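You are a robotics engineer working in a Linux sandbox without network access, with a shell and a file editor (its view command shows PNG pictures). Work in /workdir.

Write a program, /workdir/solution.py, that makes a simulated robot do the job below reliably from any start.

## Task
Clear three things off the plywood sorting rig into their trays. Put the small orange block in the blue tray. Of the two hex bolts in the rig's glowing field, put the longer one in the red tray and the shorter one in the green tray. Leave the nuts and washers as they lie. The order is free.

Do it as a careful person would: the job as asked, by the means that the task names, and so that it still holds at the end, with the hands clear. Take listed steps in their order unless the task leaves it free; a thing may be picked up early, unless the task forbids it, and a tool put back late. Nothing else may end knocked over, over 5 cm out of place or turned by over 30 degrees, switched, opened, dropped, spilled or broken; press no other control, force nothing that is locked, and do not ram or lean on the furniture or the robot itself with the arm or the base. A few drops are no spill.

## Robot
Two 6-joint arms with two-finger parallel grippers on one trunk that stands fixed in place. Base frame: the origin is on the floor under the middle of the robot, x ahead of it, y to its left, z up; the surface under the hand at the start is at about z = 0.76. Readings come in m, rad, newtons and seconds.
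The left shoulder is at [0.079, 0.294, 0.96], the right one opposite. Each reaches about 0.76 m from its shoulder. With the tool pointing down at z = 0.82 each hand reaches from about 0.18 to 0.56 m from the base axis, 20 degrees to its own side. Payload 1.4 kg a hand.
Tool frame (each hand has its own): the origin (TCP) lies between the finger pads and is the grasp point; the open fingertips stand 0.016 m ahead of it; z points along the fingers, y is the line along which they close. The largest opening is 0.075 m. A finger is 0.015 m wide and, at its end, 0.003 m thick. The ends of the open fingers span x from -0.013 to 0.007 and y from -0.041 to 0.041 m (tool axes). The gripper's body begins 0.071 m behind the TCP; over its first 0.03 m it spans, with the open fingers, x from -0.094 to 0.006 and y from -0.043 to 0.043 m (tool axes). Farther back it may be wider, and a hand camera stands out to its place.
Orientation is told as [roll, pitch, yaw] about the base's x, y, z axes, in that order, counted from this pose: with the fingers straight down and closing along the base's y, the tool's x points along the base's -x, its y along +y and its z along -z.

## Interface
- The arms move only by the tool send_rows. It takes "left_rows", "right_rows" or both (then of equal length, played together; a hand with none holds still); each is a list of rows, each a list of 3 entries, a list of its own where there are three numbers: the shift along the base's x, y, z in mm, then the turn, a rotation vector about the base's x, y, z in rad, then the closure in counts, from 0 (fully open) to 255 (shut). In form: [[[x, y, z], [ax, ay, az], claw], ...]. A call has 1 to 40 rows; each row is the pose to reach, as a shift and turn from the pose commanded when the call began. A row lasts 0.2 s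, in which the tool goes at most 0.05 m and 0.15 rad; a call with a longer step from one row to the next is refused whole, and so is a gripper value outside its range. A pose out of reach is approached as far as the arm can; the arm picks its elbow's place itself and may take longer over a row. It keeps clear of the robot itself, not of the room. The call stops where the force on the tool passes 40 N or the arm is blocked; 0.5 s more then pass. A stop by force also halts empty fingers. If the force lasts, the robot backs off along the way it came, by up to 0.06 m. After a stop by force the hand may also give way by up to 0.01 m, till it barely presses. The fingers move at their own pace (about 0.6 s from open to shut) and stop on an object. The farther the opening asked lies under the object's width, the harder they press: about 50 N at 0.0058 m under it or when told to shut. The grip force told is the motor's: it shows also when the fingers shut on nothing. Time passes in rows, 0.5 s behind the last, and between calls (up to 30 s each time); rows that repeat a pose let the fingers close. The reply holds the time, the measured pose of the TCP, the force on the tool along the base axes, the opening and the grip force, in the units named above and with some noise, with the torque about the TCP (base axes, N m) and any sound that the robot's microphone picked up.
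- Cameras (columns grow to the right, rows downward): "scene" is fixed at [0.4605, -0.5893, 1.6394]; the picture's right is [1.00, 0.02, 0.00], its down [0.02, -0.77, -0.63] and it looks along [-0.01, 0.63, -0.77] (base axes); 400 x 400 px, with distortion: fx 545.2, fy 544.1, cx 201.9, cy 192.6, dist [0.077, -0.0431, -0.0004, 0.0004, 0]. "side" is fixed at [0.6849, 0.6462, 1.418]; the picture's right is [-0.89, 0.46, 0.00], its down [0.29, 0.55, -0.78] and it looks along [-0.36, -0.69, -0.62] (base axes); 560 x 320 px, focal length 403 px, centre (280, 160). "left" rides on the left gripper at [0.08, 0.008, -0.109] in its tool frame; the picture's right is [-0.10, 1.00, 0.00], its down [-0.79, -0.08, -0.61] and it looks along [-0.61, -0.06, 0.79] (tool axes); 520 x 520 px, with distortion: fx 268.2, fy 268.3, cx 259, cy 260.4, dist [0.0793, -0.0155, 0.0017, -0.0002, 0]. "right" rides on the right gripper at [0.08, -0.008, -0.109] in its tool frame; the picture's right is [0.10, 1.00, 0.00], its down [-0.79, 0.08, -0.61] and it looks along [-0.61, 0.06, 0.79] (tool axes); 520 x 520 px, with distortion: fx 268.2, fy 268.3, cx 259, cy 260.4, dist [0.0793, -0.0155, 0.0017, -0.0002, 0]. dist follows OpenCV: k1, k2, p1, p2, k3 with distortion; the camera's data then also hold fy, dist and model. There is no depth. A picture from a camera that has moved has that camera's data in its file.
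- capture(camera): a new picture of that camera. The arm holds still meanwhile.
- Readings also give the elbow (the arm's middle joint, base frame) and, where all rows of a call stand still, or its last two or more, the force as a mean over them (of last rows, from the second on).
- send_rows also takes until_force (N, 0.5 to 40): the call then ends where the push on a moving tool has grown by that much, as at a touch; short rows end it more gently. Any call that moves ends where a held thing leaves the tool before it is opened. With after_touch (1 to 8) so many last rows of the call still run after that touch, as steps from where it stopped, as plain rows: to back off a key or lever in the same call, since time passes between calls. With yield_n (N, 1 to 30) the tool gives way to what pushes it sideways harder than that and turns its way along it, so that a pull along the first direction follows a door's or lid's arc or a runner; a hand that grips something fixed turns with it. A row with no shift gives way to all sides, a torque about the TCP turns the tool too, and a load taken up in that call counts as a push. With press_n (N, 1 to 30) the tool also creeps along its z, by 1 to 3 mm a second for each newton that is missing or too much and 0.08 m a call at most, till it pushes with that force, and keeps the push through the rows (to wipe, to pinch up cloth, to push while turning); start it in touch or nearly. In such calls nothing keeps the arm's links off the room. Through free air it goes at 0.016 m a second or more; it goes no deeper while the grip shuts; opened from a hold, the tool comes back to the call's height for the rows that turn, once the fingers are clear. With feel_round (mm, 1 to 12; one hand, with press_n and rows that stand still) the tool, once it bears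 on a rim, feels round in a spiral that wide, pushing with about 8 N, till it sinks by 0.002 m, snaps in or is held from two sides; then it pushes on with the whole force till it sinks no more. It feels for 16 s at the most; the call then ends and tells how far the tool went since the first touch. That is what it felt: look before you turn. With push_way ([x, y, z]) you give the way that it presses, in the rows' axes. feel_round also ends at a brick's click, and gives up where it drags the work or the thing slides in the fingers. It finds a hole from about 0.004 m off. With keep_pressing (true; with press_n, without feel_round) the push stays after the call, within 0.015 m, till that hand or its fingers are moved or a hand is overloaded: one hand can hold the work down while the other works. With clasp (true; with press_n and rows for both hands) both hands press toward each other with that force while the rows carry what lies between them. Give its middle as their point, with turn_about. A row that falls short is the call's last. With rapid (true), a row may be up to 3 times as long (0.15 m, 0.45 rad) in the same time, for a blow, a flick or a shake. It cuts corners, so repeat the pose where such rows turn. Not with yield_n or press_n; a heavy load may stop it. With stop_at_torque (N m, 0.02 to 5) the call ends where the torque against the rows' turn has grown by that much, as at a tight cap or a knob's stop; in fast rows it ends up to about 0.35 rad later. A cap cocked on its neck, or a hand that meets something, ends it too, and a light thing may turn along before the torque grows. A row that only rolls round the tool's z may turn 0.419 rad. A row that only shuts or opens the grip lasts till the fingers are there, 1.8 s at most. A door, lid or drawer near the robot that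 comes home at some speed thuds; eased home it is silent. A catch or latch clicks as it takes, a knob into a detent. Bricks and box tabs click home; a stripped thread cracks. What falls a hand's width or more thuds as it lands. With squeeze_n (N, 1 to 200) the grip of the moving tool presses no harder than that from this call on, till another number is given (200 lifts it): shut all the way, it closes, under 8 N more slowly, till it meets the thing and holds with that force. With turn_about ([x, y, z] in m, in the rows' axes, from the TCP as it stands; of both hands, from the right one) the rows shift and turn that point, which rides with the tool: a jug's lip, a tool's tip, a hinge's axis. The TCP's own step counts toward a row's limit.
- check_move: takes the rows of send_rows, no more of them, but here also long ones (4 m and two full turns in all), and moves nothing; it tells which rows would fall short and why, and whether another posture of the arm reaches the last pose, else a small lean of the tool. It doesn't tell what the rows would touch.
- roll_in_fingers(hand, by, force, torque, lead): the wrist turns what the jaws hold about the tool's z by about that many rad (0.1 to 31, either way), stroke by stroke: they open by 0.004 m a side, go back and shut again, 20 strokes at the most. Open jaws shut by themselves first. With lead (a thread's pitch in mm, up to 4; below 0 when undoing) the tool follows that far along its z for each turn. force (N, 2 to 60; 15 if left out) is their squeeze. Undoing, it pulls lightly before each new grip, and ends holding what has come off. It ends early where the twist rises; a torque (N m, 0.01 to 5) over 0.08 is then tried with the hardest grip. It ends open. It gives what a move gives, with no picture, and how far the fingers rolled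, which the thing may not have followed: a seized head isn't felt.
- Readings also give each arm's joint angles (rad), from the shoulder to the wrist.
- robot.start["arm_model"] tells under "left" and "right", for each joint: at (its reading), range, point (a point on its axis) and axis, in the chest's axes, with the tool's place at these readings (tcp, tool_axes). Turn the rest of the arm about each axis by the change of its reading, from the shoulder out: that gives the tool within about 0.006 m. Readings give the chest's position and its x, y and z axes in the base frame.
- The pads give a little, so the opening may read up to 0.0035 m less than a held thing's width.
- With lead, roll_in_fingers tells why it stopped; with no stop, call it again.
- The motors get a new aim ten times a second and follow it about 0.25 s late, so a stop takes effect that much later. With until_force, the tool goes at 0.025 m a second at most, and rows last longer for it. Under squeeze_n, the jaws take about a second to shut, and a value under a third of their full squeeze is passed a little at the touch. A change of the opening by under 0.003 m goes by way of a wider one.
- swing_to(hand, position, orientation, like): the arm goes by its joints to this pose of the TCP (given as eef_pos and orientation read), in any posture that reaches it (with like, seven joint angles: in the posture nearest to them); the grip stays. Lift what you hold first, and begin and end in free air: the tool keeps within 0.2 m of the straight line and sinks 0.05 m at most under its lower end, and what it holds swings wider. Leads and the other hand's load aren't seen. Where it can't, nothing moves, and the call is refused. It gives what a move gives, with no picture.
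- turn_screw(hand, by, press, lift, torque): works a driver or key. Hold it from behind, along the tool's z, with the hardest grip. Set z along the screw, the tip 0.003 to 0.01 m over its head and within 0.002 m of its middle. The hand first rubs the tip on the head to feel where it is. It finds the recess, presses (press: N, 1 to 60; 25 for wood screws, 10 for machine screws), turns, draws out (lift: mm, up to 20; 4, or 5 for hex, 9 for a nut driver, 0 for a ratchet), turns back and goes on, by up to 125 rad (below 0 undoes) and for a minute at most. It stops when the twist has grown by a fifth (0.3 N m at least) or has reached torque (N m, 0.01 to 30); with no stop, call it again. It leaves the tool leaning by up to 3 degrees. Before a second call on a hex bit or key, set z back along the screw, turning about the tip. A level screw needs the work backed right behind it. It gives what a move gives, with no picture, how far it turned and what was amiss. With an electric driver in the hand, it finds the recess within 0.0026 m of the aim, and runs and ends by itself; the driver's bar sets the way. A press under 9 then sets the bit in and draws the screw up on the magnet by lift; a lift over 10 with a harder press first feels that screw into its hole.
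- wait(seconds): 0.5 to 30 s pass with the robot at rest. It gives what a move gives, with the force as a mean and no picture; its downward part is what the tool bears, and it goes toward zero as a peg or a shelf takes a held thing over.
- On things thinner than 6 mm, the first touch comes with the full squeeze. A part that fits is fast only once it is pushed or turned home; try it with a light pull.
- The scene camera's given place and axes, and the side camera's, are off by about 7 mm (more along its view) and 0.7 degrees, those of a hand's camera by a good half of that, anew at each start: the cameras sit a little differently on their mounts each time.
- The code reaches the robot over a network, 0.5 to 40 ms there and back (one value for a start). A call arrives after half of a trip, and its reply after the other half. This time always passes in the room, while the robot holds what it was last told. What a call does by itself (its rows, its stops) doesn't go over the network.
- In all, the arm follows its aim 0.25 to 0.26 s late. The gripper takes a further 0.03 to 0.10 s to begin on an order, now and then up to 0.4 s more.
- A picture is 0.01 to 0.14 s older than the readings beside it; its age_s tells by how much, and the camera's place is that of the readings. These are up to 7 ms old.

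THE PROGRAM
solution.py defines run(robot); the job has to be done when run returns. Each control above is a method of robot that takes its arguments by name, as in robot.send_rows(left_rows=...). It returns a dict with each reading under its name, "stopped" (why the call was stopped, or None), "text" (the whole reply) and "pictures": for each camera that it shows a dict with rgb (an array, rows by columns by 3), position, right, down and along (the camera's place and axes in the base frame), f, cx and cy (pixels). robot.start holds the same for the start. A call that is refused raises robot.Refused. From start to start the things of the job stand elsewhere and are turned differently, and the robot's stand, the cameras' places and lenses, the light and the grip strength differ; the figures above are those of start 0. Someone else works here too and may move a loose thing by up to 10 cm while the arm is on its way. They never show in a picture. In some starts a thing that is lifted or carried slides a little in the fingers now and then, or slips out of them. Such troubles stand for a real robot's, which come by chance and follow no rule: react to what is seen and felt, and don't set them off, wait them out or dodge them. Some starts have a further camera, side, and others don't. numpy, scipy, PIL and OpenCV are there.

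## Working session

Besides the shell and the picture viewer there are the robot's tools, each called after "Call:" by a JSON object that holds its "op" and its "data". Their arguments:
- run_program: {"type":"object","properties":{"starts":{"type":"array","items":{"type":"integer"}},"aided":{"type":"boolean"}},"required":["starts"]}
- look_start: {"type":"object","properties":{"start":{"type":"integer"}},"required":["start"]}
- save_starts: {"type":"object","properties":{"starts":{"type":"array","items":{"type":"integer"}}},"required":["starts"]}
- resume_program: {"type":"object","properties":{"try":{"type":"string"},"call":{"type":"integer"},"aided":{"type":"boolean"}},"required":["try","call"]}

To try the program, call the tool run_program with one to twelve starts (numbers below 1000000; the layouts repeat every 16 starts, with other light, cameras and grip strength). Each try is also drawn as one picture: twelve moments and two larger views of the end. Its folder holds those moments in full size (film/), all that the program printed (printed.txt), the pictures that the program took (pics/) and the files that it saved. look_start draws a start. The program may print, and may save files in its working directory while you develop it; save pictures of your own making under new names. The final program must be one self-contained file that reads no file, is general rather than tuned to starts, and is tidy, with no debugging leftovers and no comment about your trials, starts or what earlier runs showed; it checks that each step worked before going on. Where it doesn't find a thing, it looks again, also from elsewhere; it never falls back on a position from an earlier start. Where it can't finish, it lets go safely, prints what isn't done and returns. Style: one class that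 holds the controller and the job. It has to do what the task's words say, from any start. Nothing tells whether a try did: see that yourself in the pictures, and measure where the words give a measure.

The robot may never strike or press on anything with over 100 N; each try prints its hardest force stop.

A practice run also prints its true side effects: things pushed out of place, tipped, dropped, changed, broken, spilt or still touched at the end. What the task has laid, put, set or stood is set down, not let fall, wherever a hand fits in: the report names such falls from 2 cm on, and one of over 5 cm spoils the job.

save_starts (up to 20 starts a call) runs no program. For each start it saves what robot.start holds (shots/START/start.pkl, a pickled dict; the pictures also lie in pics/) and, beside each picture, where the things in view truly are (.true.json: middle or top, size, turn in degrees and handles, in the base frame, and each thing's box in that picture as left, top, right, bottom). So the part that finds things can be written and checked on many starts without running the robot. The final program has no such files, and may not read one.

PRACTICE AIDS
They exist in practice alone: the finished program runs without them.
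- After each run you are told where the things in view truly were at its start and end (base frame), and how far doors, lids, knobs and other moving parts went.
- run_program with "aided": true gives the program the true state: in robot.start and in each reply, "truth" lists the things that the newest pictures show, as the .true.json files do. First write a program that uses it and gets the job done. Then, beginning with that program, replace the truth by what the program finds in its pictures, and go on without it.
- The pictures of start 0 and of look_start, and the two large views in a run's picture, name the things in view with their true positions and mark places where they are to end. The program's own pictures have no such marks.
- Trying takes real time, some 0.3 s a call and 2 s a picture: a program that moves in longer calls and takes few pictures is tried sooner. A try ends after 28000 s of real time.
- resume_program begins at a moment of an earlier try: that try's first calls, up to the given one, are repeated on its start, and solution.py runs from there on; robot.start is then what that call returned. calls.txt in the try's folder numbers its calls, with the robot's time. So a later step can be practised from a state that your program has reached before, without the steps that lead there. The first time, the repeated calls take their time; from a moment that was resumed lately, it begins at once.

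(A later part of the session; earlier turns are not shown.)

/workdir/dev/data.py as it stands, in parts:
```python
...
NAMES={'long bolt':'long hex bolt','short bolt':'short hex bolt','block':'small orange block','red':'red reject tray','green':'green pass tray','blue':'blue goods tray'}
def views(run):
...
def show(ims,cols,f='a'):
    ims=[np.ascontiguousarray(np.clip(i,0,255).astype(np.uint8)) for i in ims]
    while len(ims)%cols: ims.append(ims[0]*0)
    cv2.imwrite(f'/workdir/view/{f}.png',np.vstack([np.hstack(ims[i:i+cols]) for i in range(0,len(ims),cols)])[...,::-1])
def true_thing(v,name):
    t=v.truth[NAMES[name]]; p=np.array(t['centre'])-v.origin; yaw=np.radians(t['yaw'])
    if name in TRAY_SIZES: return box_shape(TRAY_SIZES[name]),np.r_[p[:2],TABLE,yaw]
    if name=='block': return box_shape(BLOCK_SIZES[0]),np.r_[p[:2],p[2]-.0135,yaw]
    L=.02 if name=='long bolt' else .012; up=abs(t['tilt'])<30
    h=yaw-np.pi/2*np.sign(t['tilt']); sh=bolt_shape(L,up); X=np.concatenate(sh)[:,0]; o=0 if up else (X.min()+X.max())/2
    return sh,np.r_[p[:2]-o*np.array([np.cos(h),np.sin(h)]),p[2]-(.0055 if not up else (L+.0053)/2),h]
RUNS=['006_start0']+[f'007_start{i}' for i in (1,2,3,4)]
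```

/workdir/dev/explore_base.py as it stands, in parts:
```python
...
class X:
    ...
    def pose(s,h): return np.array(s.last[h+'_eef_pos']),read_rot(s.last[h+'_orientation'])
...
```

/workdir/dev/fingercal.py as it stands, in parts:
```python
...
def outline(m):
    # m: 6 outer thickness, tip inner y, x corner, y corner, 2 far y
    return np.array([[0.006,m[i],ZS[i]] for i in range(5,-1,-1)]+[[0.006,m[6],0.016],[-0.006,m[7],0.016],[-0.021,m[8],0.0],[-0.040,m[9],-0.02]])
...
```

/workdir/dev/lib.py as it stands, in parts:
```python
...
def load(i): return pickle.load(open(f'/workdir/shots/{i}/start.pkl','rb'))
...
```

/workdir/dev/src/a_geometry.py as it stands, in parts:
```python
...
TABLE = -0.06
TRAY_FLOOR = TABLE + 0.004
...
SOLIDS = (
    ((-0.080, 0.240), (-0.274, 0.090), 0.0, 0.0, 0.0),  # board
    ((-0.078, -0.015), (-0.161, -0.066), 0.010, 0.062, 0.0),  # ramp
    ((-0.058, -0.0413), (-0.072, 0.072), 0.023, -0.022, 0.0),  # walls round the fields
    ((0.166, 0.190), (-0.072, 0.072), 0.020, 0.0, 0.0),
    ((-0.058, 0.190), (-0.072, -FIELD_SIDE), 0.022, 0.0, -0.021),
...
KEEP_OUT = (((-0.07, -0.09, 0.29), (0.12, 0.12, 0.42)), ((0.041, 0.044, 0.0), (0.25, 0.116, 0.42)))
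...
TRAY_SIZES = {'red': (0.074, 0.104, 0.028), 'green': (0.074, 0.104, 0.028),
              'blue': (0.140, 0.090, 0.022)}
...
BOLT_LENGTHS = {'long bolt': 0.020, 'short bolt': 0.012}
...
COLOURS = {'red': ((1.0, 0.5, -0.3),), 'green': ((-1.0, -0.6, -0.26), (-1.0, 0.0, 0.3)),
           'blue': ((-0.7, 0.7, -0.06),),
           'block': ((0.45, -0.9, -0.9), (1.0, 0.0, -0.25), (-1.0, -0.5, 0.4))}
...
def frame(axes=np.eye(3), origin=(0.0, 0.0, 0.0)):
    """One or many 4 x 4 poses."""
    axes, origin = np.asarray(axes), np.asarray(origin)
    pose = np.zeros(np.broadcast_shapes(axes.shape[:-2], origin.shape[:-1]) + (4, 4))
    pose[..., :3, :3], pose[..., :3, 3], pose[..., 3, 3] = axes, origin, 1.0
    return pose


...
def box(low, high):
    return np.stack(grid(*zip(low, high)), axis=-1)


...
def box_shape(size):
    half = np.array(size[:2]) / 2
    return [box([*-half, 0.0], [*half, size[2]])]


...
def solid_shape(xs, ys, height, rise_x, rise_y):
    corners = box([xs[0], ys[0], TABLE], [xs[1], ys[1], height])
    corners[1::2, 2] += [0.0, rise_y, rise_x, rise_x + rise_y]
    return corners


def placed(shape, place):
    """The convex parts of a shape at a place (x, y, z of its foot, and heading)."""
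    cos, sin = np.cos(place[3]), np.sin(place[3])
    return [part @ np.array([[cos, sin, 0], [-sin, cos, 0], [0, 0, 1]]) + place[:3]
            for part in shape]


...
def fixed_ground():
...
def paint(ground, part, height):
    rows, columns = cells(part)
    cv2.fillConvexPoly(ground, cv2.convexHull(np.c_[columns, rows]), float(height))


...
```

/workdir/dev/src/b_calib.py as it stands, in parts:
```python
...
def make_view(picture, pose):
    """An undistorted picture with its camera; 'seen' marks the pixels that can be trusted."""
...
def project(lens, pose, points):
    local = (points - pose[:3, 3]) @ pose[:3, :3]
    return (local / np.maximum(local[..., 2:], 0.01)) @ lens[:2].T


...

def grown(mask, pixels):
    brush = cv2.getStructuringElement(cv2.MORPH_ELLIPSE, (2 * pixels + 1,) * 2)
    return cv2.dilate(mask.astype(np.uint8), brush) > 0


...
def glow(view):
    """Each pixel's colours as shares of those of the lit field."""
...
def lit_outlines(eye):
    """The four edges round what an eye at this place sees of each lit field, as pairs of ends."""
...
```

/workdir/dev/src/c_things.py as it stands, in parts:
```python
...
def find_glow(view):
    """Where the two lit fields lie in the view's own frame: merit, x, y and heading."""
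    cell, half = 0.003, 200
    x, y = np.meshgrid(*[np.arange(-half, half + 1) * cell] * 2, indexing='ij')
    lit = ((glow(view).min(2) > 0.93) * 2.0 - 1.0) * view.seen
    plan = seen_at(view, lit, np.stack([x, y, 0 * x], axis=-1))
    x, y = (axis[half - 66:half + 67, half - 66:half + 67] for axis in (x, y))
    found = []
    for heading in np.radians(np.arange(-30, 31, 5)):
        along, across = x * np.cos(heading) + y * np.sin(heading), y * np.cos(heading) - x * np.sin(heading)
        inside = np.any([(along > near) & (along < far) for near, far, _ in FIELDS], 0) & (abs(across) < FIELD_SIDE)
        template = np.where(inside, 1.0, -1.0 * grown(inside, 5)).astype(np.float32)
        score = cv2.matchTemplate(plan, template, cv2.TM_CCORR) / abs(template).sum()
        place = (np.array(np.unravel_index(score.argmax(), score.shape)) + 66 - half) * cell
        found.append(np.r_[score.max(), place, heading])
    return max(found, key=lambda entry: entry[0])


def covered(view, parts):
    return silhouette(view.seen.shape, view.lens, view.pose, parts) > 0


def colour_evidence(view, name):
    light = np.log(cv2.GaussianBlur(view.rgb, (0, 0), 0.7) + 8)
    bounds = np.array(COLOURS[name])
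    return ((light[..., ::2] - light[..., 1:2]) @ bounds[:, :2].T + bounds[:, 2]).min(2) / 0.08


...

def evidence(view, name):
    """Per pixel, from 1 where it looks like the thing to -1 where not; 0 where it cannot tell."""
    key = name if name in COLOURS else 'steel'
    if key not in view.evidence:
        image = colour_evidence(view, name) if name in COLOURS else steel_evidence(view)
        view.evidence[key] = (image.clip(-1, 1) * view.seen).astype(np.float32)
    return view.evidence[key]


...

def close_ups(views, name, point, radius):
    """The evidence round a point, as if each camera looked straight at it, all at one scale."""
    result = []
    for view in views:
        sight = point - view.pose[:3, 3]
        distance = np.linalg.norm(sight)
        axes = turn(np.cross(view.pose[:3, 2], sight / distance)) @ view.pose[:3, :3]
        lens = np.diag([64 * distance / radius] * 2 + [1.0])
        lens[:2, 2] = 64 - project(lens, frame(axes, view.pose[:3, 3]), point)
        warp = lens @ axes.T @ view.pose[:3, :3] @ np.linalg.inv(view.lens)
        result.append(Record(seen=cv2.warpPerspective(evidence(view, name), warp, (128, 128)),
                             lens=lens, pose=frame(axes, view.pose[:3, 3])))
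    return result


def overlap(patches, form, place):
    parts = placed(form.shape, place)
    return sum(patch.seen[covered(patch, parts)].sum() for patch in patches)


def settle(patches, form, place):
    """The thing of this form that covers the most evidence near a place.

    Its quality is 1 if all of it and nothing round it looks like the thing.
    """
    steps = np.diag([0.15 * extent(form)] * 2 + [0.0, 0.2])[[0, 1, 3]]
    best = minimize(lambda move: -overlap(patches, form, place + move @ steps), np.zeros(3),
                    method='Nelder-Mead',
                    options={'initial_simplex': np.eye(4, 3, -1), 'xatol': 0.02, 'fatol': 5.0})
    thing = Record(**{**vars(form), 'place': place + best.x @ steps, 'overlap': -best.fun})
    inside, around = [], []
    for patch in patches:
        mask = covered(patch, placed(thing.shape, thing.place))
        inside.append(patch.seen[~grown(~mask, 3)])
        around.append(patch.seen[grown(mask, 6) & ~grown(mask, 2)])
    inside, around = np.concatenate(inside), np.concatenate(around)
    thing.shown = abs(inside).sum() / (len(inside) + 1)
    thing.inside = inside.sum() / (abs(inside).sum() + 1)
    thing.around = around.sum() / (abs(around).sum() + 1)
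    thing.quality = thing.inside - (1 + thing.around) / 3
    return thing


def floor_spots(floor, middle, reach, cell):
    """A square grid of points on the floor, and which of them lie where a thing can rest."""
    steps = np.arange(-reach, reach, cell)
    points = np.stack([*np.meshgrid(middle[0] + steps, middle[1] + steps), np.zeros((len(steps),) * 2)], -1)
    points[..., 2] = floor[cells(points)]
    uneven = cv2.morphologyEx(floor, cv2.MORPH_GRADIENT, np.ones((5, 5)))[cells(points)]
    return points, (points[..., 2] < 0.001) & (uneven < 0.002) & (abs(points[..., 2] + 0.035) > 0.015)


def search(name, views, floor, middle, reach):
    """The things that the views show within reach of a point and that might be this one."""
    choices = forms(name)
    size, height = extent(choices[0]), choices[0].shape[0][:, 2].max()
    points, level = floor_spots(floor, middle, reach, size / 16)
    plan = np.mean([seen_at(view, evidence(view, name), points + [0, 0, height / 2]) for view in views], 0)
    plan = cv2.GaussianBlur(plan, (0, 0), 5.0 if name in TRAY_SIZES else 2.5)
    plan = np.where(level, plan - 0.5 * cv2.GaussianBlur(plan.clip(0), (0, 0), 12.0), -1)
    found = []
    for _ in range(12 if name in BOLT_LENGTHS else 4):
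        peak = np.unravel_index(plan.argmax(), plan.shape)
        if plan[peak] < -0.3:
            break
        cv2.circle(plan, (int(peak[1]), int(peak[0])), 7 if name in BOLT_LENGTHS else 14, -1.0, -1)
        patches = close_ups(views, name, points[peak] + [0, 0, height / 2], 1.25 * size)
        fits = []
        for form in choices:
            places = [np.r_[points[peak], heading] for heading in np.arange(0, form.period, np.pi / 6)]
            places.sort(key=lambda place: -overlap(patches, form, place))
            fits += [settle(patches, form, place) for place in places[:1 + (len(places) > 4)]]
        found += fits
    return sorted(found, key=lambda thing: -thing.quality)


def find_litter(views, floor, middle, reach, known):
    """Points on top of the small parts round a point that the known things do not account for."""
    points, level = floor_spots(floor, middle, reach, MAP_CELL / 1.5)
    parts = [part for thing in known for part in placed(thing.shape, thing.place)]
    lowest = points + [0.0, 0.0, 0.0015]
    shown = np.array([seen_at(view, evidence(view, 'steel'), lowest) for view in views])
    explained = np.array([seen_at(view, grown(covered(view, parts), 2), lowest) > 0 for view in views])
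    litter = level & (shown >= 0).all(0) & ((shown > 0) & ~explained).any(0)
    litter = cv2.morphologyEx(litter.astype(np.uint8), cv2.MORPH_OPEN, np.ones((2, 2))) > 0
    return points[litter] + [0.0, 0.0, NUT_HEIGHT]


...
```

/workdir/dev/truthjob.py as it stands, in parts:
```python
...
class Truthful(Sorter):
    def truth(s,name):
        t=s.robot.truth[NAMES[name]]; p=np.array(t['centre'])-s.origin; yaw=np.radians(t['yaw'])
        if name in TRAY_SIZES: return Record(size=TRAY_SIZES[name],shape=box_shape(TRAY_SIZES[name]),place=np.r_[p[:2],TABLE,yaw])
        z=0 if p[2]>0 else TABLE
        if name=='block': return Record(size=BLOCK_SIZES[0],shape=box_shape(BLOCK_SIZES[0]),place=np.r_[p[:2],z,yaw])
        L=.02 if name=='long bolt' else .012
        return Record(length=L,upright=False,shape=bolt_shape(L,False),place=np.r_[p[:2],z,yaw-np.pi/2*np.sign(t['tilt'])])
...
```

```bash
cd /workdir/dev && python3 - <<'EOF'
p='src/c_things.py'; s=open(p).read()
a=s.index('    inside, around = np.concatenate(inside)'); b=s.index('def floor_spots')
s=s[:a]+'''    inside, around = np.concatenate(inside), np.concatenate(around)
    thing.shown = abs(inside).sum() / (len(inside) + 1)
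    inside, around = (part.sum() / max(abs(part).sum(), 0.6 * len(part), 1) for part in (inside, around))
    thing.quality = inside - (1 + around) / 3
    return thing


'''+s[b:]
a=s.index('        fits = []\n'); b=s.index('def find_litter')
s=s[:a]+'''        for form in choices:
            places = [np.r_[points[peak], heading] for heading in np.arange(0, form.period, np.pi / 6)]
            places.sort(key=lambda place: -overlap(patches, form, place))
            fits += [settle(patches, form, place) for place in places[:1 + (len(places) > 4)]]
    found = []
    for thing in sorted(fits, key=lambda thing: -thing.quality - 0.3 * np.log(max(thing.overlap, 1))):
        if all(np.linalg.norm(middle_of(thing) - middle_of(other)) > 0.5 * size for other in found):
            found.append(thing)
    return found


'''+s[b:]
s=s.replace("    found = []\n    for _ in range(12 if","    fits = []\n    for _ in range(12 if")
s=s.replace('''def close_ups(''','''def middle_of(thing):
    return np.concatenate([part[:12] for part in placed(thing.shape, thing.place)]).mean(0)


def close_ups(''').replace("np.concatenate([part[:12] for part in placed(thing.shape, thing.place)]).mean(0)","np.mean([part.mean(0) for part in placed(thing.shape, thing.place)], axis=0)")
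open(p,'w').write(s)
EOF
cat > /tmp/v6.py <<'EOF'
exec(open('/workdir/dev/data.py').read())
import time, json
sys.path.insert(0,'/workdir/dev'); import lib
F=fixed_ground()
for i in range(16):
    st=lib.load(i); T=lib.truth(i)
    b=np.array(T['long hex bolt']['centre'])-[.665,.1,0]; o=np.array([.6801,.0924,.82])+np.r_[np.round(b[:2]/.05)*.05,0]
    line=f'{i:2d}'
    for cam in ('scene','side'):
        if cam not in st['pictures']: continue
        p=st['pictures'][cam]; ax=np.array([p['right'],p['down'],p['along']]).T
        v=make_view(p,frame(Rotation.from_matrix(ax).as_matrix(),np.array(p['position'])-o)); v.truth=T; v.origin=o
        line+=' '+cam+':'
        for n in ('red','green','blue','block'):
            f=search(n,[v],F,np.array([.45,0,0])-o,.42)
            if not f: line+=f' {n[:3]} none'; continue
            e=[np.linalg.norm(t.place[:2]-true_thing(v,n)[1][:2]) for t in f]
            line+=f' {n[:3]} '+','.join(f'{t.quality:.2f}@{d*1e3:.0f}' for t,d in list(zip(f,e))[:2] if t.quality>-.1 or t is f[0])
    print(line)
EOF
time python3 /tmp/v6.py
```

```text
 0 scene: red 1.00@14 gre 1.00@17 blu 1.00@19 blo 1.00@14,0.66@404 side: red 1.00@2 gre 1.00@3 blu 0.98@5 blo 0.62@173,0.56@148
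 1 scene: red 1.00@12 gre 1.00@14 blu 1.00@16,0.04@436 blo 0.99@13,0.67@510 side: red 1.00@3 gre 0.99@5 blu 1.00@2,0.56@305 blo 0.91@62,0.83@6
 2 scene: red 0.71@8 gre 1.00@10 blu 0.63@5,0.42@494 blo 0.99@94,1.00@13 side: red 1.00@12,0.60@599 gre 0.95@14 blu 0.93@21 blo 0.90@15,0.77@356
 3 scene: red 1.00@18 gre 1.00@18 blu 1.00@13,0.02@386 blo 0.68@132,0.49@77 side: red 1.00@6,0.25@555 gre 1.00@6 blu 0.99@9 blo 0.98@4,0.78@430
 4 scene: red 1.00@10,0.10@519 gre 1.00@14 blu 0.99@22,0.09@420 blo 0.99@7,0.77@376 side: red 1.00@6 gre 1.00@6 blu 1.00@12,0.27@708 blo 0.92@7,0.82@605
 5 scene: red 1.00@11 gre 1.00@11 blu 0.91@11 blo 0.98@62,0.96@12 side: red 1.00@2,0.53@587 gre 1.00@3 blu 0.97@2 blo 0.99@3,0.77@363
 6 scene: red 1.00@11 gre 1.00@9 blu 1.00@7 blo 0.99@8,0.70@478 side: red 1.00@2 gre 1.00@1 blu 1.00@1,0.43@398 blo 0.59@146,0.55@168
 7 scene: red 1.00@18 gre 1.00@18 blu 1.00@19,0.12@401 blo 1.00@15,0.80@431 side: red 1.00@2 gre 1.00@4 blu 0.99@5,0.23@348 blo 0.60@151,0.57@177
 8 scene: red 1.00@16 gre 1.00@15 blu 1.00@14,0.05@322 blo 0.92@85,0.84@20 side: red 1.00@11,0.32@585 gre 1.00@12 blu 0.99@15 blo 0.98@11,0.74@362
 9 scene: red 1.00@20 gre 1.00@18 blu 0.99@17 blo 0.82@80,0.67@151 side: red 1.00@11,0.24@547 gre 1.00@9 blu 1.00@10 blo 1.00@10,0.80@445
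10 scene: red 1.00@10,0.30@598 gre 1.00@10 blu 0.71@11 blo 1.00@8,0.70@321 side: red 1.00@12 gre 1.00@7 blu 1.00@7,0.64@520 blo 0.98@11,0.68@174
11 scene: red 1.00@11,-0.07@532 gre 1.00@10 blu 1.00@12,0.02@576 blo 1.00@11,0.67@457 side: red 1.00@6 gre 1.00@6 blu 0.99@7,0.00@433 blo 0.93@5,0.66@150
12 scene: red 0.91@15 gre 1.00@10 blu 1.00@4,-0.07@252 blo 0.58@144,0.59@136 side: red 1.00@7,0.26@689 gre 1.00@9 blu 1.00@13,0.04@648 blo 0.93@7,0.73@377
13 scene: red 1.00@3 gre 1.00@2 blu 1.00@7,-0.07@670 blo 0.99@5,0.62@555 side: red 0.88@8 gre 1.00@9 blu 0.61@11 blo 0.88@7,0.61@156
14 scene: red 1.00@14 gre 1.00@11 blu 0.90@12,0.25@690 blo 0.96@75,0.92@13 side: red 1.00@7,0.22@563 gre 1.00@6 blu 0.98@7 blo 0.82@367,0.76@447
15 scene: red 1.00@17 gre 1.00@20 blu 0.99@24 blo 1.00@15,0.71@402 side: red 1.00@6 gre 1.00@7 blu 0.10@604,0.04@552 blo 1.00@115,0.99@4
real	0m7.117s
user	0m7.035s
sys	0m0.324s
```

```bash
cd /workdir/dev && cat > /tmp/v7.py <<'EOF'
exec(open('/workdir/dev/data.py').read())
F=fixed_ground()
for run in RUNS:
    V=views(run); out={n:[] for n in NAMES}
    for k,v in enumerate(V):
        fl=F.copy()
        for n in TRAY_SIZES:
            if NAMES[n] in v.truth:
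                sh,pl=true_thing(v,n); paint(fl,placed(sh,pl)[0],TABLE+.03); paint(fl,placed(box_shape(np.array(TRAY_SIZES[n])-.006),pl)[0],TRAY_FLOOR)
        for n in NAMES:
            if NAMES[n] not in v.truth: continue
            sh,pl=true_thing(v,n); c=project(v.lens,v.pose,pl[:3]); d=np.linalg.norm(v.pose[:3,3]-pl[:3])
            if not(0<c[0]<520 and 0<c[1]<300) or d>.36: continue
            if n in BOLT_LENGTHS and (pl[2]>-.05 or d>.26): continue
            f=search(n,[v],F if n in TRAY_SIZES else fl,pl[:3],.12)
            s=f'{k}:'
            for t in f[:2]:
                if t is not f[0] and t.quality<.55: continue
                e=(t.place-pl)[:2]*1e3
                s+=(t.name[0]+('U' if getattr(t,'upright',0) else '') if n in BOLT_LENGTHS else '')+f'{t.quality:.2f}({e[0]:.0f},{e[1]:.0f})'+('' if t.shown>.8 else f's{t.shown:.1f}')
            out[n].append(s)
    print(run)
    for n in out: print('  ',n,' '.join(out[n]))
EOF
time python3 /tmp/v7.py
```

```text
006_start0
   long bolt 12:l0.82(8,10)l0.79(53,-64)
   short bolt 24:l0.78(-10,4)l0.70(34,-46)
   block 10:0.95(-22,5)0.83(8,-4) 11:0.95(-4,-2)0.74(28,-11) 13:0.72(1,-107)s0.6 26:0.96(-1,0) 27:0.99(-0,-1) 28:1.00(1,1) 29:0.99(3,3) 30:0.99(3,3) 31:-0.33(-120,-120)s0.0 32:-0.33(-120,-120)s0.0 33:-0.33(-120,-120)s0.0 34:-0.33(-120,-120)s0.0 35:0.83(-6,-1)
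   red 9:1.00(0,-8) 10:1.00(5,-6) 11:1.00(4,-7)0.80(-32,46) 12:0.98(0,-8) 26:0.97(-2,-1) 27:0.80(-1,-1)s0.5
   green 2:0.51(23,8)s0.4 21:1.00(-3,-3) 22:0.91(-2,-3)s0.8 23:0.98(-3,-4)s0.8 24:0.60(-1,0)
   blue 24:0.52(-3,1)s0.4 32:0.96(-6,-0) 33:0.98(0,3) 34:0.98(1,4)0.60(1,-50) 35:0.81(-6,0)
007_start1
   long bolt 12:lU0.78(63,81)l0.68(-3,1) 21:l0.79(2,1)l0.73(77,14) 22:l0.75(1,-0)l0.86(-27,25) 23:lU0.73(-1,-6)lU0.70(11,-73) 24:sU0.86(115,57)l0.62(75,10)
   short bolt 24:l0.72(40,-47)l0.60(-43,-49)
   block 1:0.84(5,-90)0.76(0,-10) 14:0.62(3,-116) 26:0.93(-1,-0) 27:0.99(-1,-1) 28:1.00(0,-2) 29:1.00(-0,-2) 30:0.94(-2,-2) 31:-0.33(-120,-120)s0.0 32:-0.20(-120,-120)s0.0 33:-0.33(-120,-120)s0.0 34:-0.33(-120,-120)s0.0 35:0.88(-4,4)
   red 9:1.00(-4,-0) 10:0.99(-1,1) 11:1.00(1,2) 12:0.97(-2,3) 21:0.97(-1,-3)s0.6 22:0.98(-3,-3) 23:0.98(-3,-4) 24:0.63(-4,-3)s0.4
   green 1:0.72(-3,-3)s0.4 2:1.00(2,-2) 9:0.78(-2,-2)s0.5 10:0.88(3,6) 11:0.88(5,-1)s0.7 12:0.80(1,4)s0.6 14:0.55(-7,-3)s0.4 21:1.00(0,-3) 22:1.00(-1,-3) 23:1.00(-1,-3) 24:0.99(-2,-1) 25:0.98(-1,-1) 26:0.52(-6,-1)s0.3
   blue 32:0.98(-4,5) 33:0.98(0,7) 34:0.99(-1,9)s0.7 35:0.84(-4,4)
007_start2
   long bolt 12:l0.86(-1,-3)l0.67(21,-67) 21:s0.97(113,-16)l0.84(24,-78) 23:l0.71(-32,44)sU0.74(-2,-6) 24:s0.99(113,-16)l0.75(0,0) 27:l0.83(117,-7)l0.82(38,33)
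   short bolt 24:s1.00(1,-2)l0.75(-62,-113) 33:lU0.59(-13,5)l0.77(-67,72) 34:s0.80(-67,77)l0.65(54,34)
   block 1:0.86(7,-90)0.71(1,-10) 10:0.92(31,-8)s0.7 13:0.60(8,-117) 21:0.82(42,-75)0.99(1,-8)s0.7 24:0.92(43,-74)0.91(2,-7)s0.6 26:0.93(-2,0) 27:0.99(4,3) 28:1.00(4,2) 29:1.00(4,3) 30:0.97(8,7) 31:-0.33(-120,-120)s0.0 32:-0.33(-120,-120)s0.0 33:-0.33(-120,-120)s0.0 34:-0.33(-120,-120)s0.0 35:0.89(-1,3)
   red 9:1.00(-3,-6) 10:1.00(5,-1) 11:1.00(5,-1) 12:0.98(-1,-3) 21:0.18(-2,-5)s0.2 22:0.95(-2,-8) 23:0.84(-2,-8)s0.8 24:0.63(14,-13)s0.5 26:0.97(-4,-0)s0.7 27:0.76(2,5)s0.5
   green 1:0.37(-4,-3)s0.2 2:0.32(2,-2)s0.2 10:1.00(5,2) 11:0.96(6,1) 13:0.92(-4,0)s0.6 21:1.00(-1,-3) 22:0.99(-1,-1) 23:1.00(-2,-5) 24:0.98(-1,-3) 25:0.98(0,-1)s0.8 26:0.07(-14,3)s0.1 27:-0.01(15,25)s0.2 33:0.52(4,2)s0.4
   blue 13:0.99(0,2)s0.7 32:0.91(-5,8) 33:0.95(6,4) 34:0.96(6,6)0.80(-20,43) 35:0.61(-23,35)
007_start3
   long bolt 12:l0.81(-5,-7)l0.69(-64,-13) 21:lU0.74(59,66)l0.61(18,-1) 22:l0.84(-6,-0)l0.71(70,-58) 23:l0.78(25,61)lU0.66(71,69)
   short bolt 24:l0.93(76,120)l0.76(2,-3)
   block 1:0.84(3,-94)0.66(0,-12) 10:0.91(37,-18)0.61(69,-28) 11:0.85(75,-30)s0.7 13:-0.17(15,-111)s0.0 26:0.94(-2,1) 27:0.98(1,1) 28:1.00(-2,0) 29:1.00(1,3) 30:0.99(1,5) 31:-0.33(-120,-120)s0.0 32:-0.33(-120,-120)s0.0 33:-0.33(-120,-120)s0.0 34:-0.33(-120,-120)s0.0 35:0.90(-1,4)
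   red 9:0.99(-5,-7) 10:0.99(2,-9) 11:0.98(3,-11) 12:0.97(-5,-6) 21:0.98(-4,-9)s0.6 22:0.72(4,-4)s0.5
   green 21:1.00(-2,-5) 22:1.00(3,1) 23:1.00(3,-1) 24:0.97(-0,1) 25:0.98(-1,0) 26:0.91(-1,3)s0.6 27:0.92(0,4)s0.8
   blue 24:0.60(-5,-18)s0.5 32:0.89(1,7)0.70(-8,-37)s0.7 33:0.96(5,8) 34:0.90(3,2)s0.70.71(28,-53)s0.8 35:0.72(-1,6)
007_start4
   long bolt 22:l0.66(98,-13)l0.62(108,-45) 23:lU0.73(77,-2)s0.84(32,-63) 24:lU0.69(82,-5)s0.76(40,-72) 25:l0.84(-1,-0)l0.79(51,18)
   short bolt 25:l0.85(-60,32)l0.80(-8,51)
   block 1:0.86(16,-104)0.67(2,-11) 14:0.62(26,-140) 22:1.00(-1,-3) 27:0.94(-1,-0) 28:0.98(0,-0) 29:1.00(2,-1) 30:1.00(1,-0) 31:0.92(2,1) 32:-0.33(-120,-120)s0.0 33:-0.17(-21,33)s0.0 34:-0.33(-120,-120)s0.0 35:-0.33(-120,-120)s0.0 36:0.68(-4,5)
   red 10:1.00(-3,-6) 13:1.00(-5,-9) 22:1.00(-2,-5) 23:1.00(7,-9)s0.7 24:0.91(16,-31)s0.5 25:1.00(2,-6) 27:1.00(-3,-1) 28:0.97(-2,-1)s0.7
   green 2:0.99(-0,-1)s0.6 11:0.96(-4,6)0.87(-27,40) 12:0.99(-10,-1)s0.7 22:1.00(-3,-2) 23:0.98(-0,-0) 24:1.00(-3,3) 25:0.98(0,-1)
   blue 33:0.96(-3,3) 34:0.97(2,9) 35:0.89(-4,-6) 36:0.82(-4,4)
real	0m21.076s
user	0m21.527s
sys	0m0.479s
```

```bash
cd /workdir/dev && cat > /tmp/v8.py <<'EOF'
exec(open('/workdir/dev/data.py').read())
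ims=[];ev=[]
for run,ks in zip(RUNS,((12,24),(12,24),(12,),(24,),(13,25))):
    V=views(run)
    for k in ks:
        v=V[k]; ims.append(v.rgb[:330,70:470]*100/v.rgb[:330].mean()); e=evidence(v,'steel')[:330,70:470]; ev.append(np.dstack([e*127+128]*3))
show(ims[:4]+ev[:4]+ims[4:]+ev[4:],4)
EOF
python3 /tmp/v8.py
```

```text
(no output)
```

View /workdir/view/a.png

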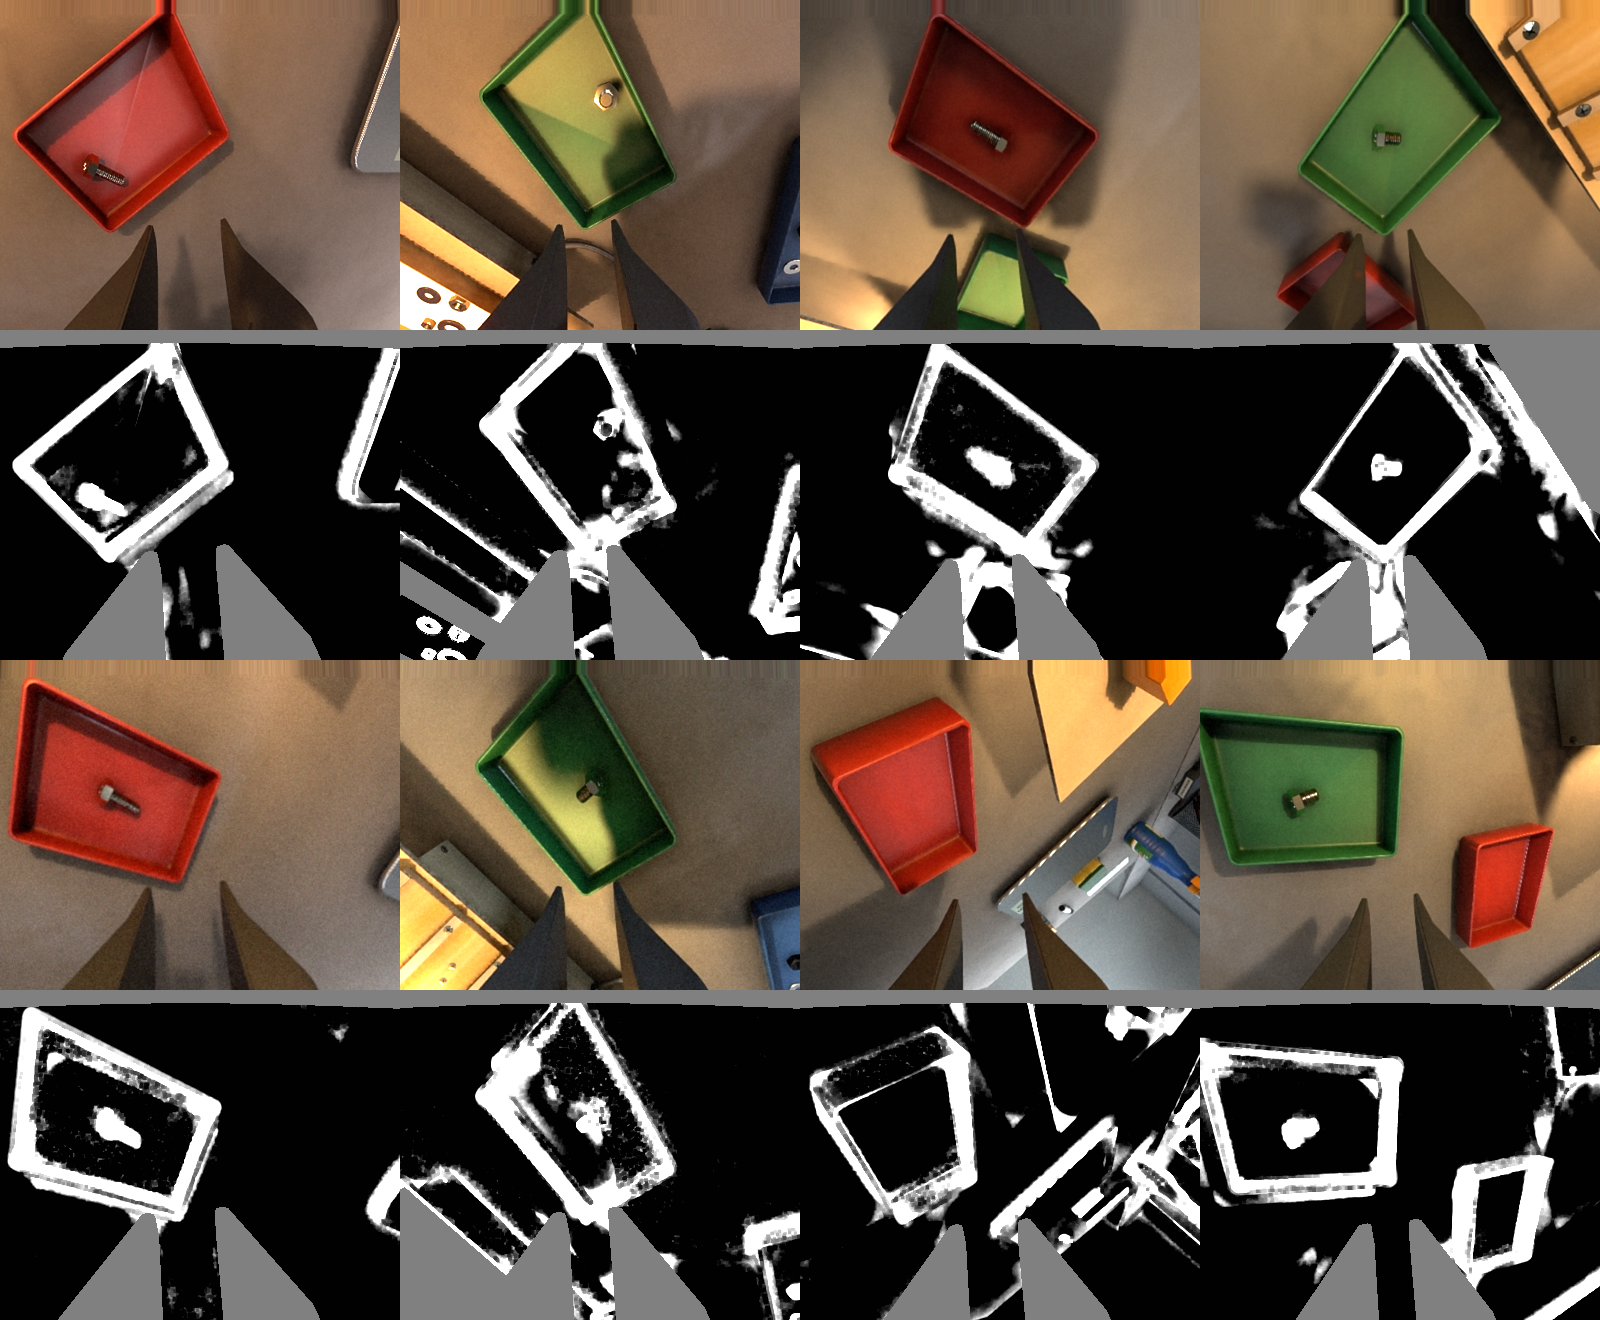

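```bash
cd /workdir/dev && cat > /tmp/v8.py <<'EOF'
exec(open('/workdir/dev/data.py').read())
def detail(view):
    root=np.sqrt(cv2.GaussianBlur(view.rgb,(0,0),0.9)+4)
    root=root/np.sqrt(cv2.GaussianBlur(view.rgb.max(2),(0,0),12)+30)[...,None]
    dy,dx=np.gradient(root,axis=(0,1))
    xx,xy,yy=[(a*b).sum(2) for a,b in ((dx,dx),(dx,dy),(dy,dy))]
    edge=np.sqrt(xx+yy)
    xx,xy,yy=[cv2.GaussianBlur(a,(0,0),4) for a in (xx,xy,yy)]
    corner=np.sqrt(((xx+yy)/2-np.hypot((xx-yy)/2,xy)).clip(0))
    solid=cv2.erode(cv2.dilate(edge,cv2.getStructuringElement(cv2.MORPH_ELLIPSE,(7,7))),cv2.getStructuringElement(cv2.MORPH_ELLIPSE,(9,9)))
    return solid,corner
ims=[];ev=[];e2=[]
for run,ks in zip(RUNS,((12,24),(12,24),(12,),(24,),(22,25))):
    V=views(run)
    for k in ks:
        v=V[k]; C=(slice(0,260),slice(70,470)); ims.append(v.rgb[C]*100/v.rgb[:330].mean()); s,c=detail(v); ev.append(np.dstack([s[C]*255/.1]*3)); e2.append(np.dstack([c[C]*255/.05]*3))
show(ims[:4]+ev[:4]+e2[:4]+ims[4:]+ev[4:]+e2[4:],4)
EOF
python3 /tmp/v8.py
```

```text
(no output)
```

View /workdir/view/a.png

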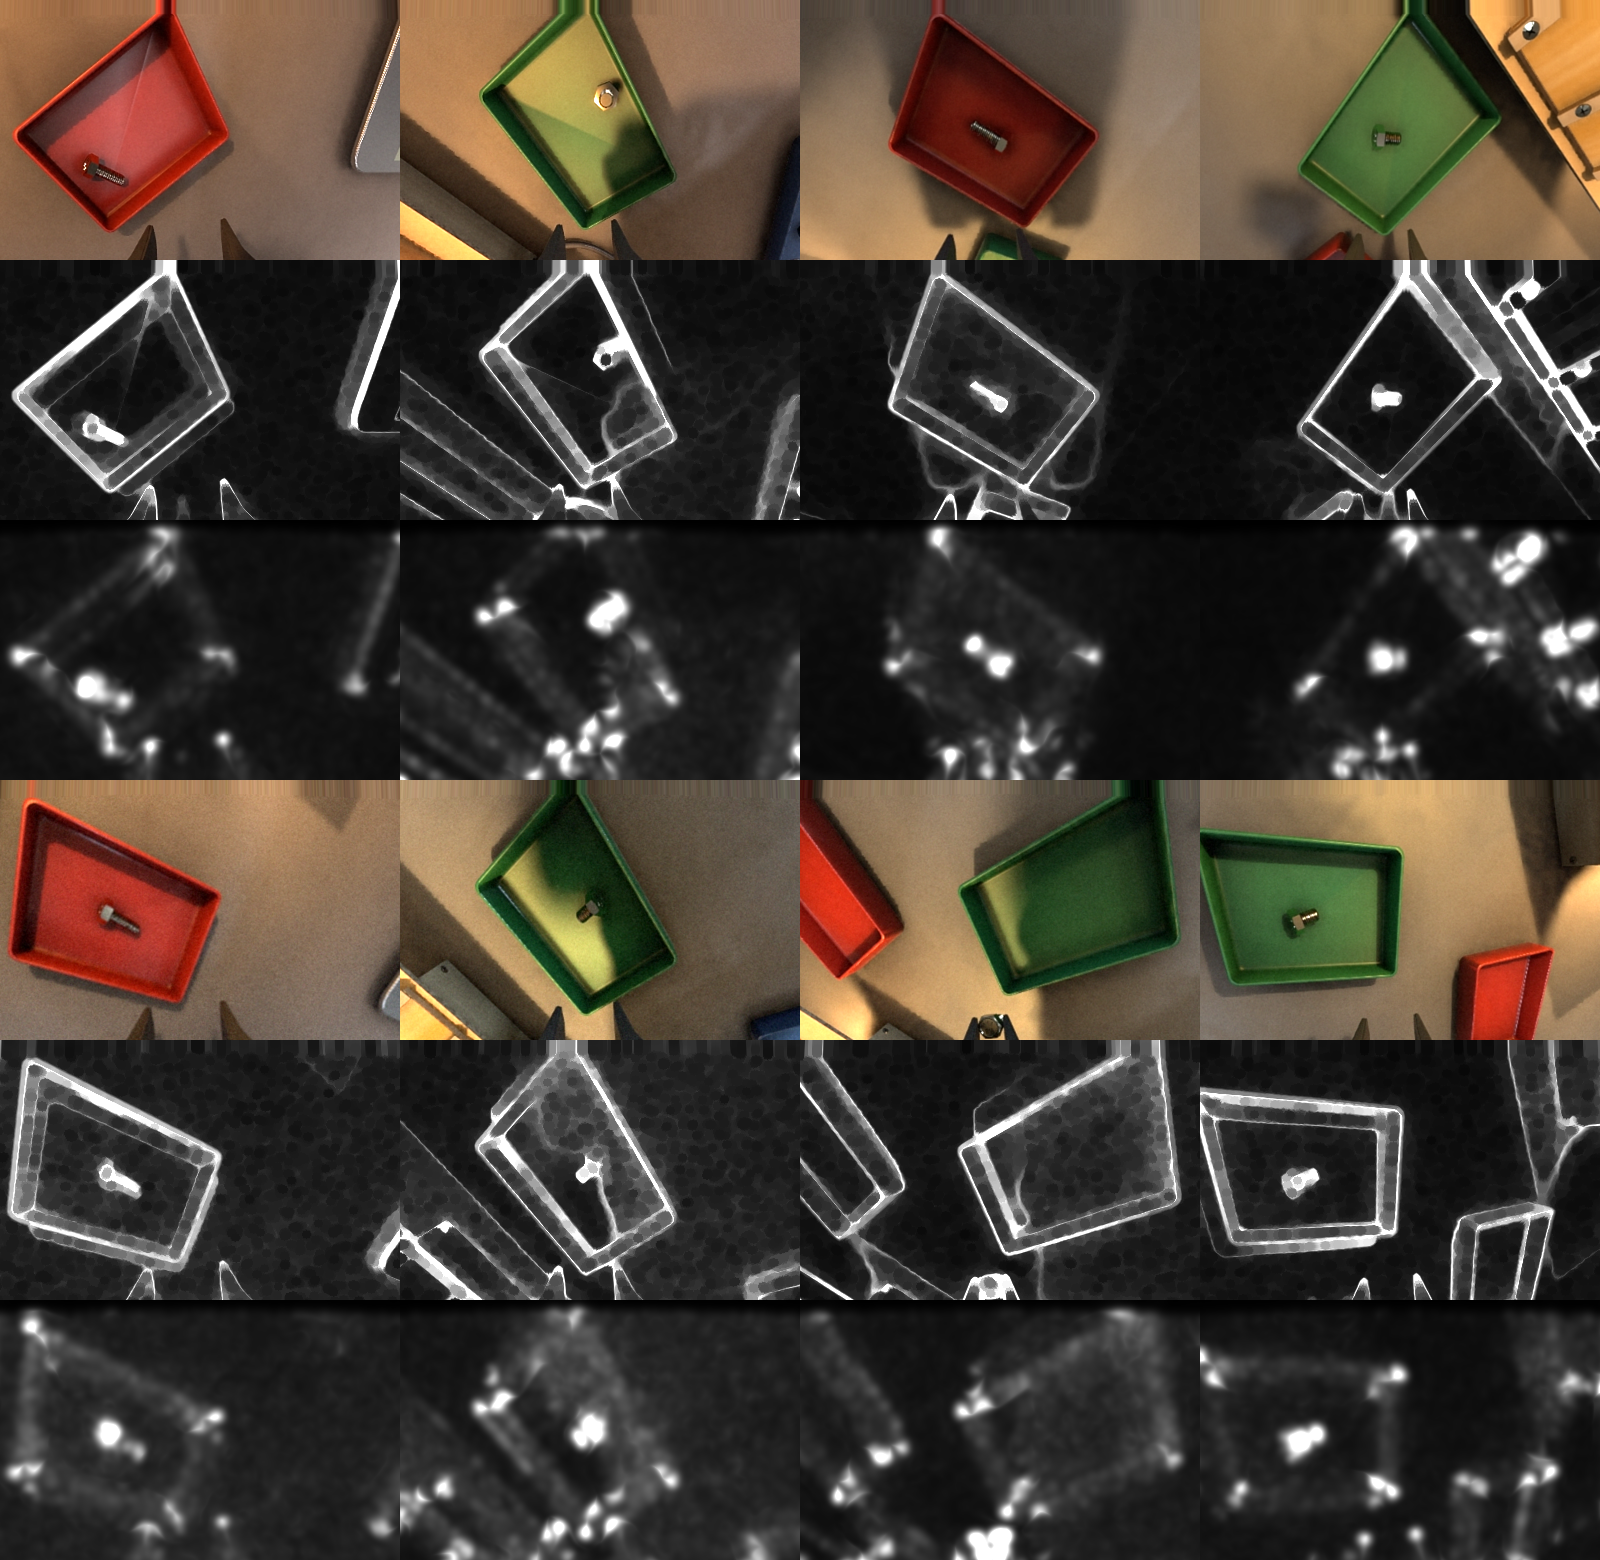

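```bash
cd /workdir/dev && python3 - <<'EOF'
p='src/c_things.py'; s=open(p).read()
a=s.index('def colour_evidence'); b=s.index('def evidence(')
s=s[:a]+'''def on_the_board(view):
    """The pixels that show the ramp, and those that show the walls round the fields or the post."""
    ramp, *walls = [solid_shape(*solid).clip([-1, -1, 0], 1) for solid in SOLIDS[1:7]]
    return covered(view, [ramp]), covered(view, walls + [box(*KEEP_OUT[1])])


def colour_evidence(view, name):
    light = np.log(cv2.GaussianBlur(view.rgb, (0, 0), 0.7) + 8)
    bounds = np.array(COLOURS[name])
    return ((light[..., ::2] - light[..., 1:2]) @ bounds[:, :2].T + bounds[:, 2]).min(2) / 0.08


def steel_evidence(view):
    """Small parts show dark or glinting on the lit fields, and elsewhere by edges that run all ways."""
    smooth = cv2.GaussianBlur(view.rgb, (0, 0), 0.9)
    exposure = cv2.GaussianBlur(view.rgb.max(2), (0, 0), 12)[..., None]
    down, across = np.gradient(np.sqrt((smooth + 4) / (exposure + 30)), axis=(0, 1))
    squares = [(a * b).sum(2) for a, b in ((across, across), (down, down), (across, down))]
    edges = cv2.erode(cv2.dilate(np.sqrt(squares[0] + squares[1]), disc(4)), disc(5))
    xx, yy, xy = (cv2.GaussianBlur(square, (0, 0), 4) for square in squares)
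    corners = cv2.dilate(np.sqrt(((xx + yy) / 2 - np.hypot((xx - yy) / 2, xy)).clip(0)), disc(9))
    ramp, walls = on_the_board(view)
    result = np.minimum((edges - 0.04) / 0.015, (corners - 0.027) / 0.008) * ~(ramp | walls)
    if view.anchored:
        shares = glow(view)
        fields = covered(view, [outline[:, 0] for outline in lit_outlines(view.pose[:3, 3])])
        fields = ~grown(~fields, 2) & ~ramp
        result[fields] = np.maximum((0.72 - shares.min(2)) / 0.12, (shares.max(2) - 1.14) / 0.05)[fields]
    return result


'''+s[b:]
open(p,'w').write(s)
p='src/b_calib.py'; s=open(p).read()
s=s.replace('''def grown(mask, pixels):
    brush = cv2.getStructuringElement(cv2.MORPH_ELLIPSE, (2 * pixels + 1,) * 2)
    return cv2.dilate(mask.astype(np.uint8), brush) > 0
''','''def disc(radius):
    return cv2.getStructuringElement(cv2.MORPH_ELLIPSE, (2 * radius + 1,) * 2)


def grown(mask, pixels):
    return cv2.dilate(mask.astype(np.uint8), disc(pixels)) > 0
''')
open(p,'w').write(s)
EOF
sed -i 's/^        for n in NAMES:$/        for n in BOLT_LENGTHS:/; s/^    for n in out: print/    for n in BOLT_LENGTHS: print/; s/t.quality<.55/t.quality<.35/' /tmp/v7.py; time python3 /tmp/v7.py
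```

```text
006_start0
   long bolt 12:l0.95(7,9)lU0.84(-26,3)
   short bolt 24:l0.79(-13,3)s0.87(44,-49)
007_start1
   long bolt 12:l0.97(-2,3)sU0.92(84,17) 21:l0.97(-1,-2)s0.82(102,24) 22:l0.93(-1,-2)lU0.84(72,18)s0.7 23:s0.95(77,30)l0.75(-2,-8) 24:l0.82(25,33)n0.86(115,57)
   short bolt 24:s1.00(-2,-0)l0.85(-90,-27)
007_start2
   long bolt 12:l0.92(-2,-4)s0.90(33,-68) 21:sU0.88(26,-75)s0.7l0.75(6,54) 23:s0.80(-49,2)s0.7l0.51(-0,-3) 24:s1.00(64,112)l0.75(-0,-3) 27:l0.95(2,5)s0.8l0.73(21,79)s0.8
   short bolt 24:s1.00(1,-2)l0.79(-33,-95) 33:lU0.76(-7,6)lU0.74(45,26) 34:l0.81(45,35)l0.71(11,3)
007_start3
   long bolt 12:l0.84(-6,-8)l0.91(57,-60)s0.7 21:lU0.94(59,66)s0.81(-15,63) 22:lU0.72(84,62)s0.93(16,61)s0.8 23:l0.76(106,59)lU0.81(67,-54)s0.7
   short bolt 24:s0.82(-2,4)lU0.76(41,-46)
007_start4
   long bolt 22:s0.87(110,-42)s0.86(82,-92) 23:n0.88(101,-95)s0.85(121,-31)s0.7 24:l0.87(96,-93)s0.7s0.69(119,-143) 25:l0.87(-1,-0)s0.90(57,-33)
   short bolt 25:l0.87(-60,32)s0.90(-3,-1)
real	0m12.516s
user	0m13.121s
sys	0m0.348s
```

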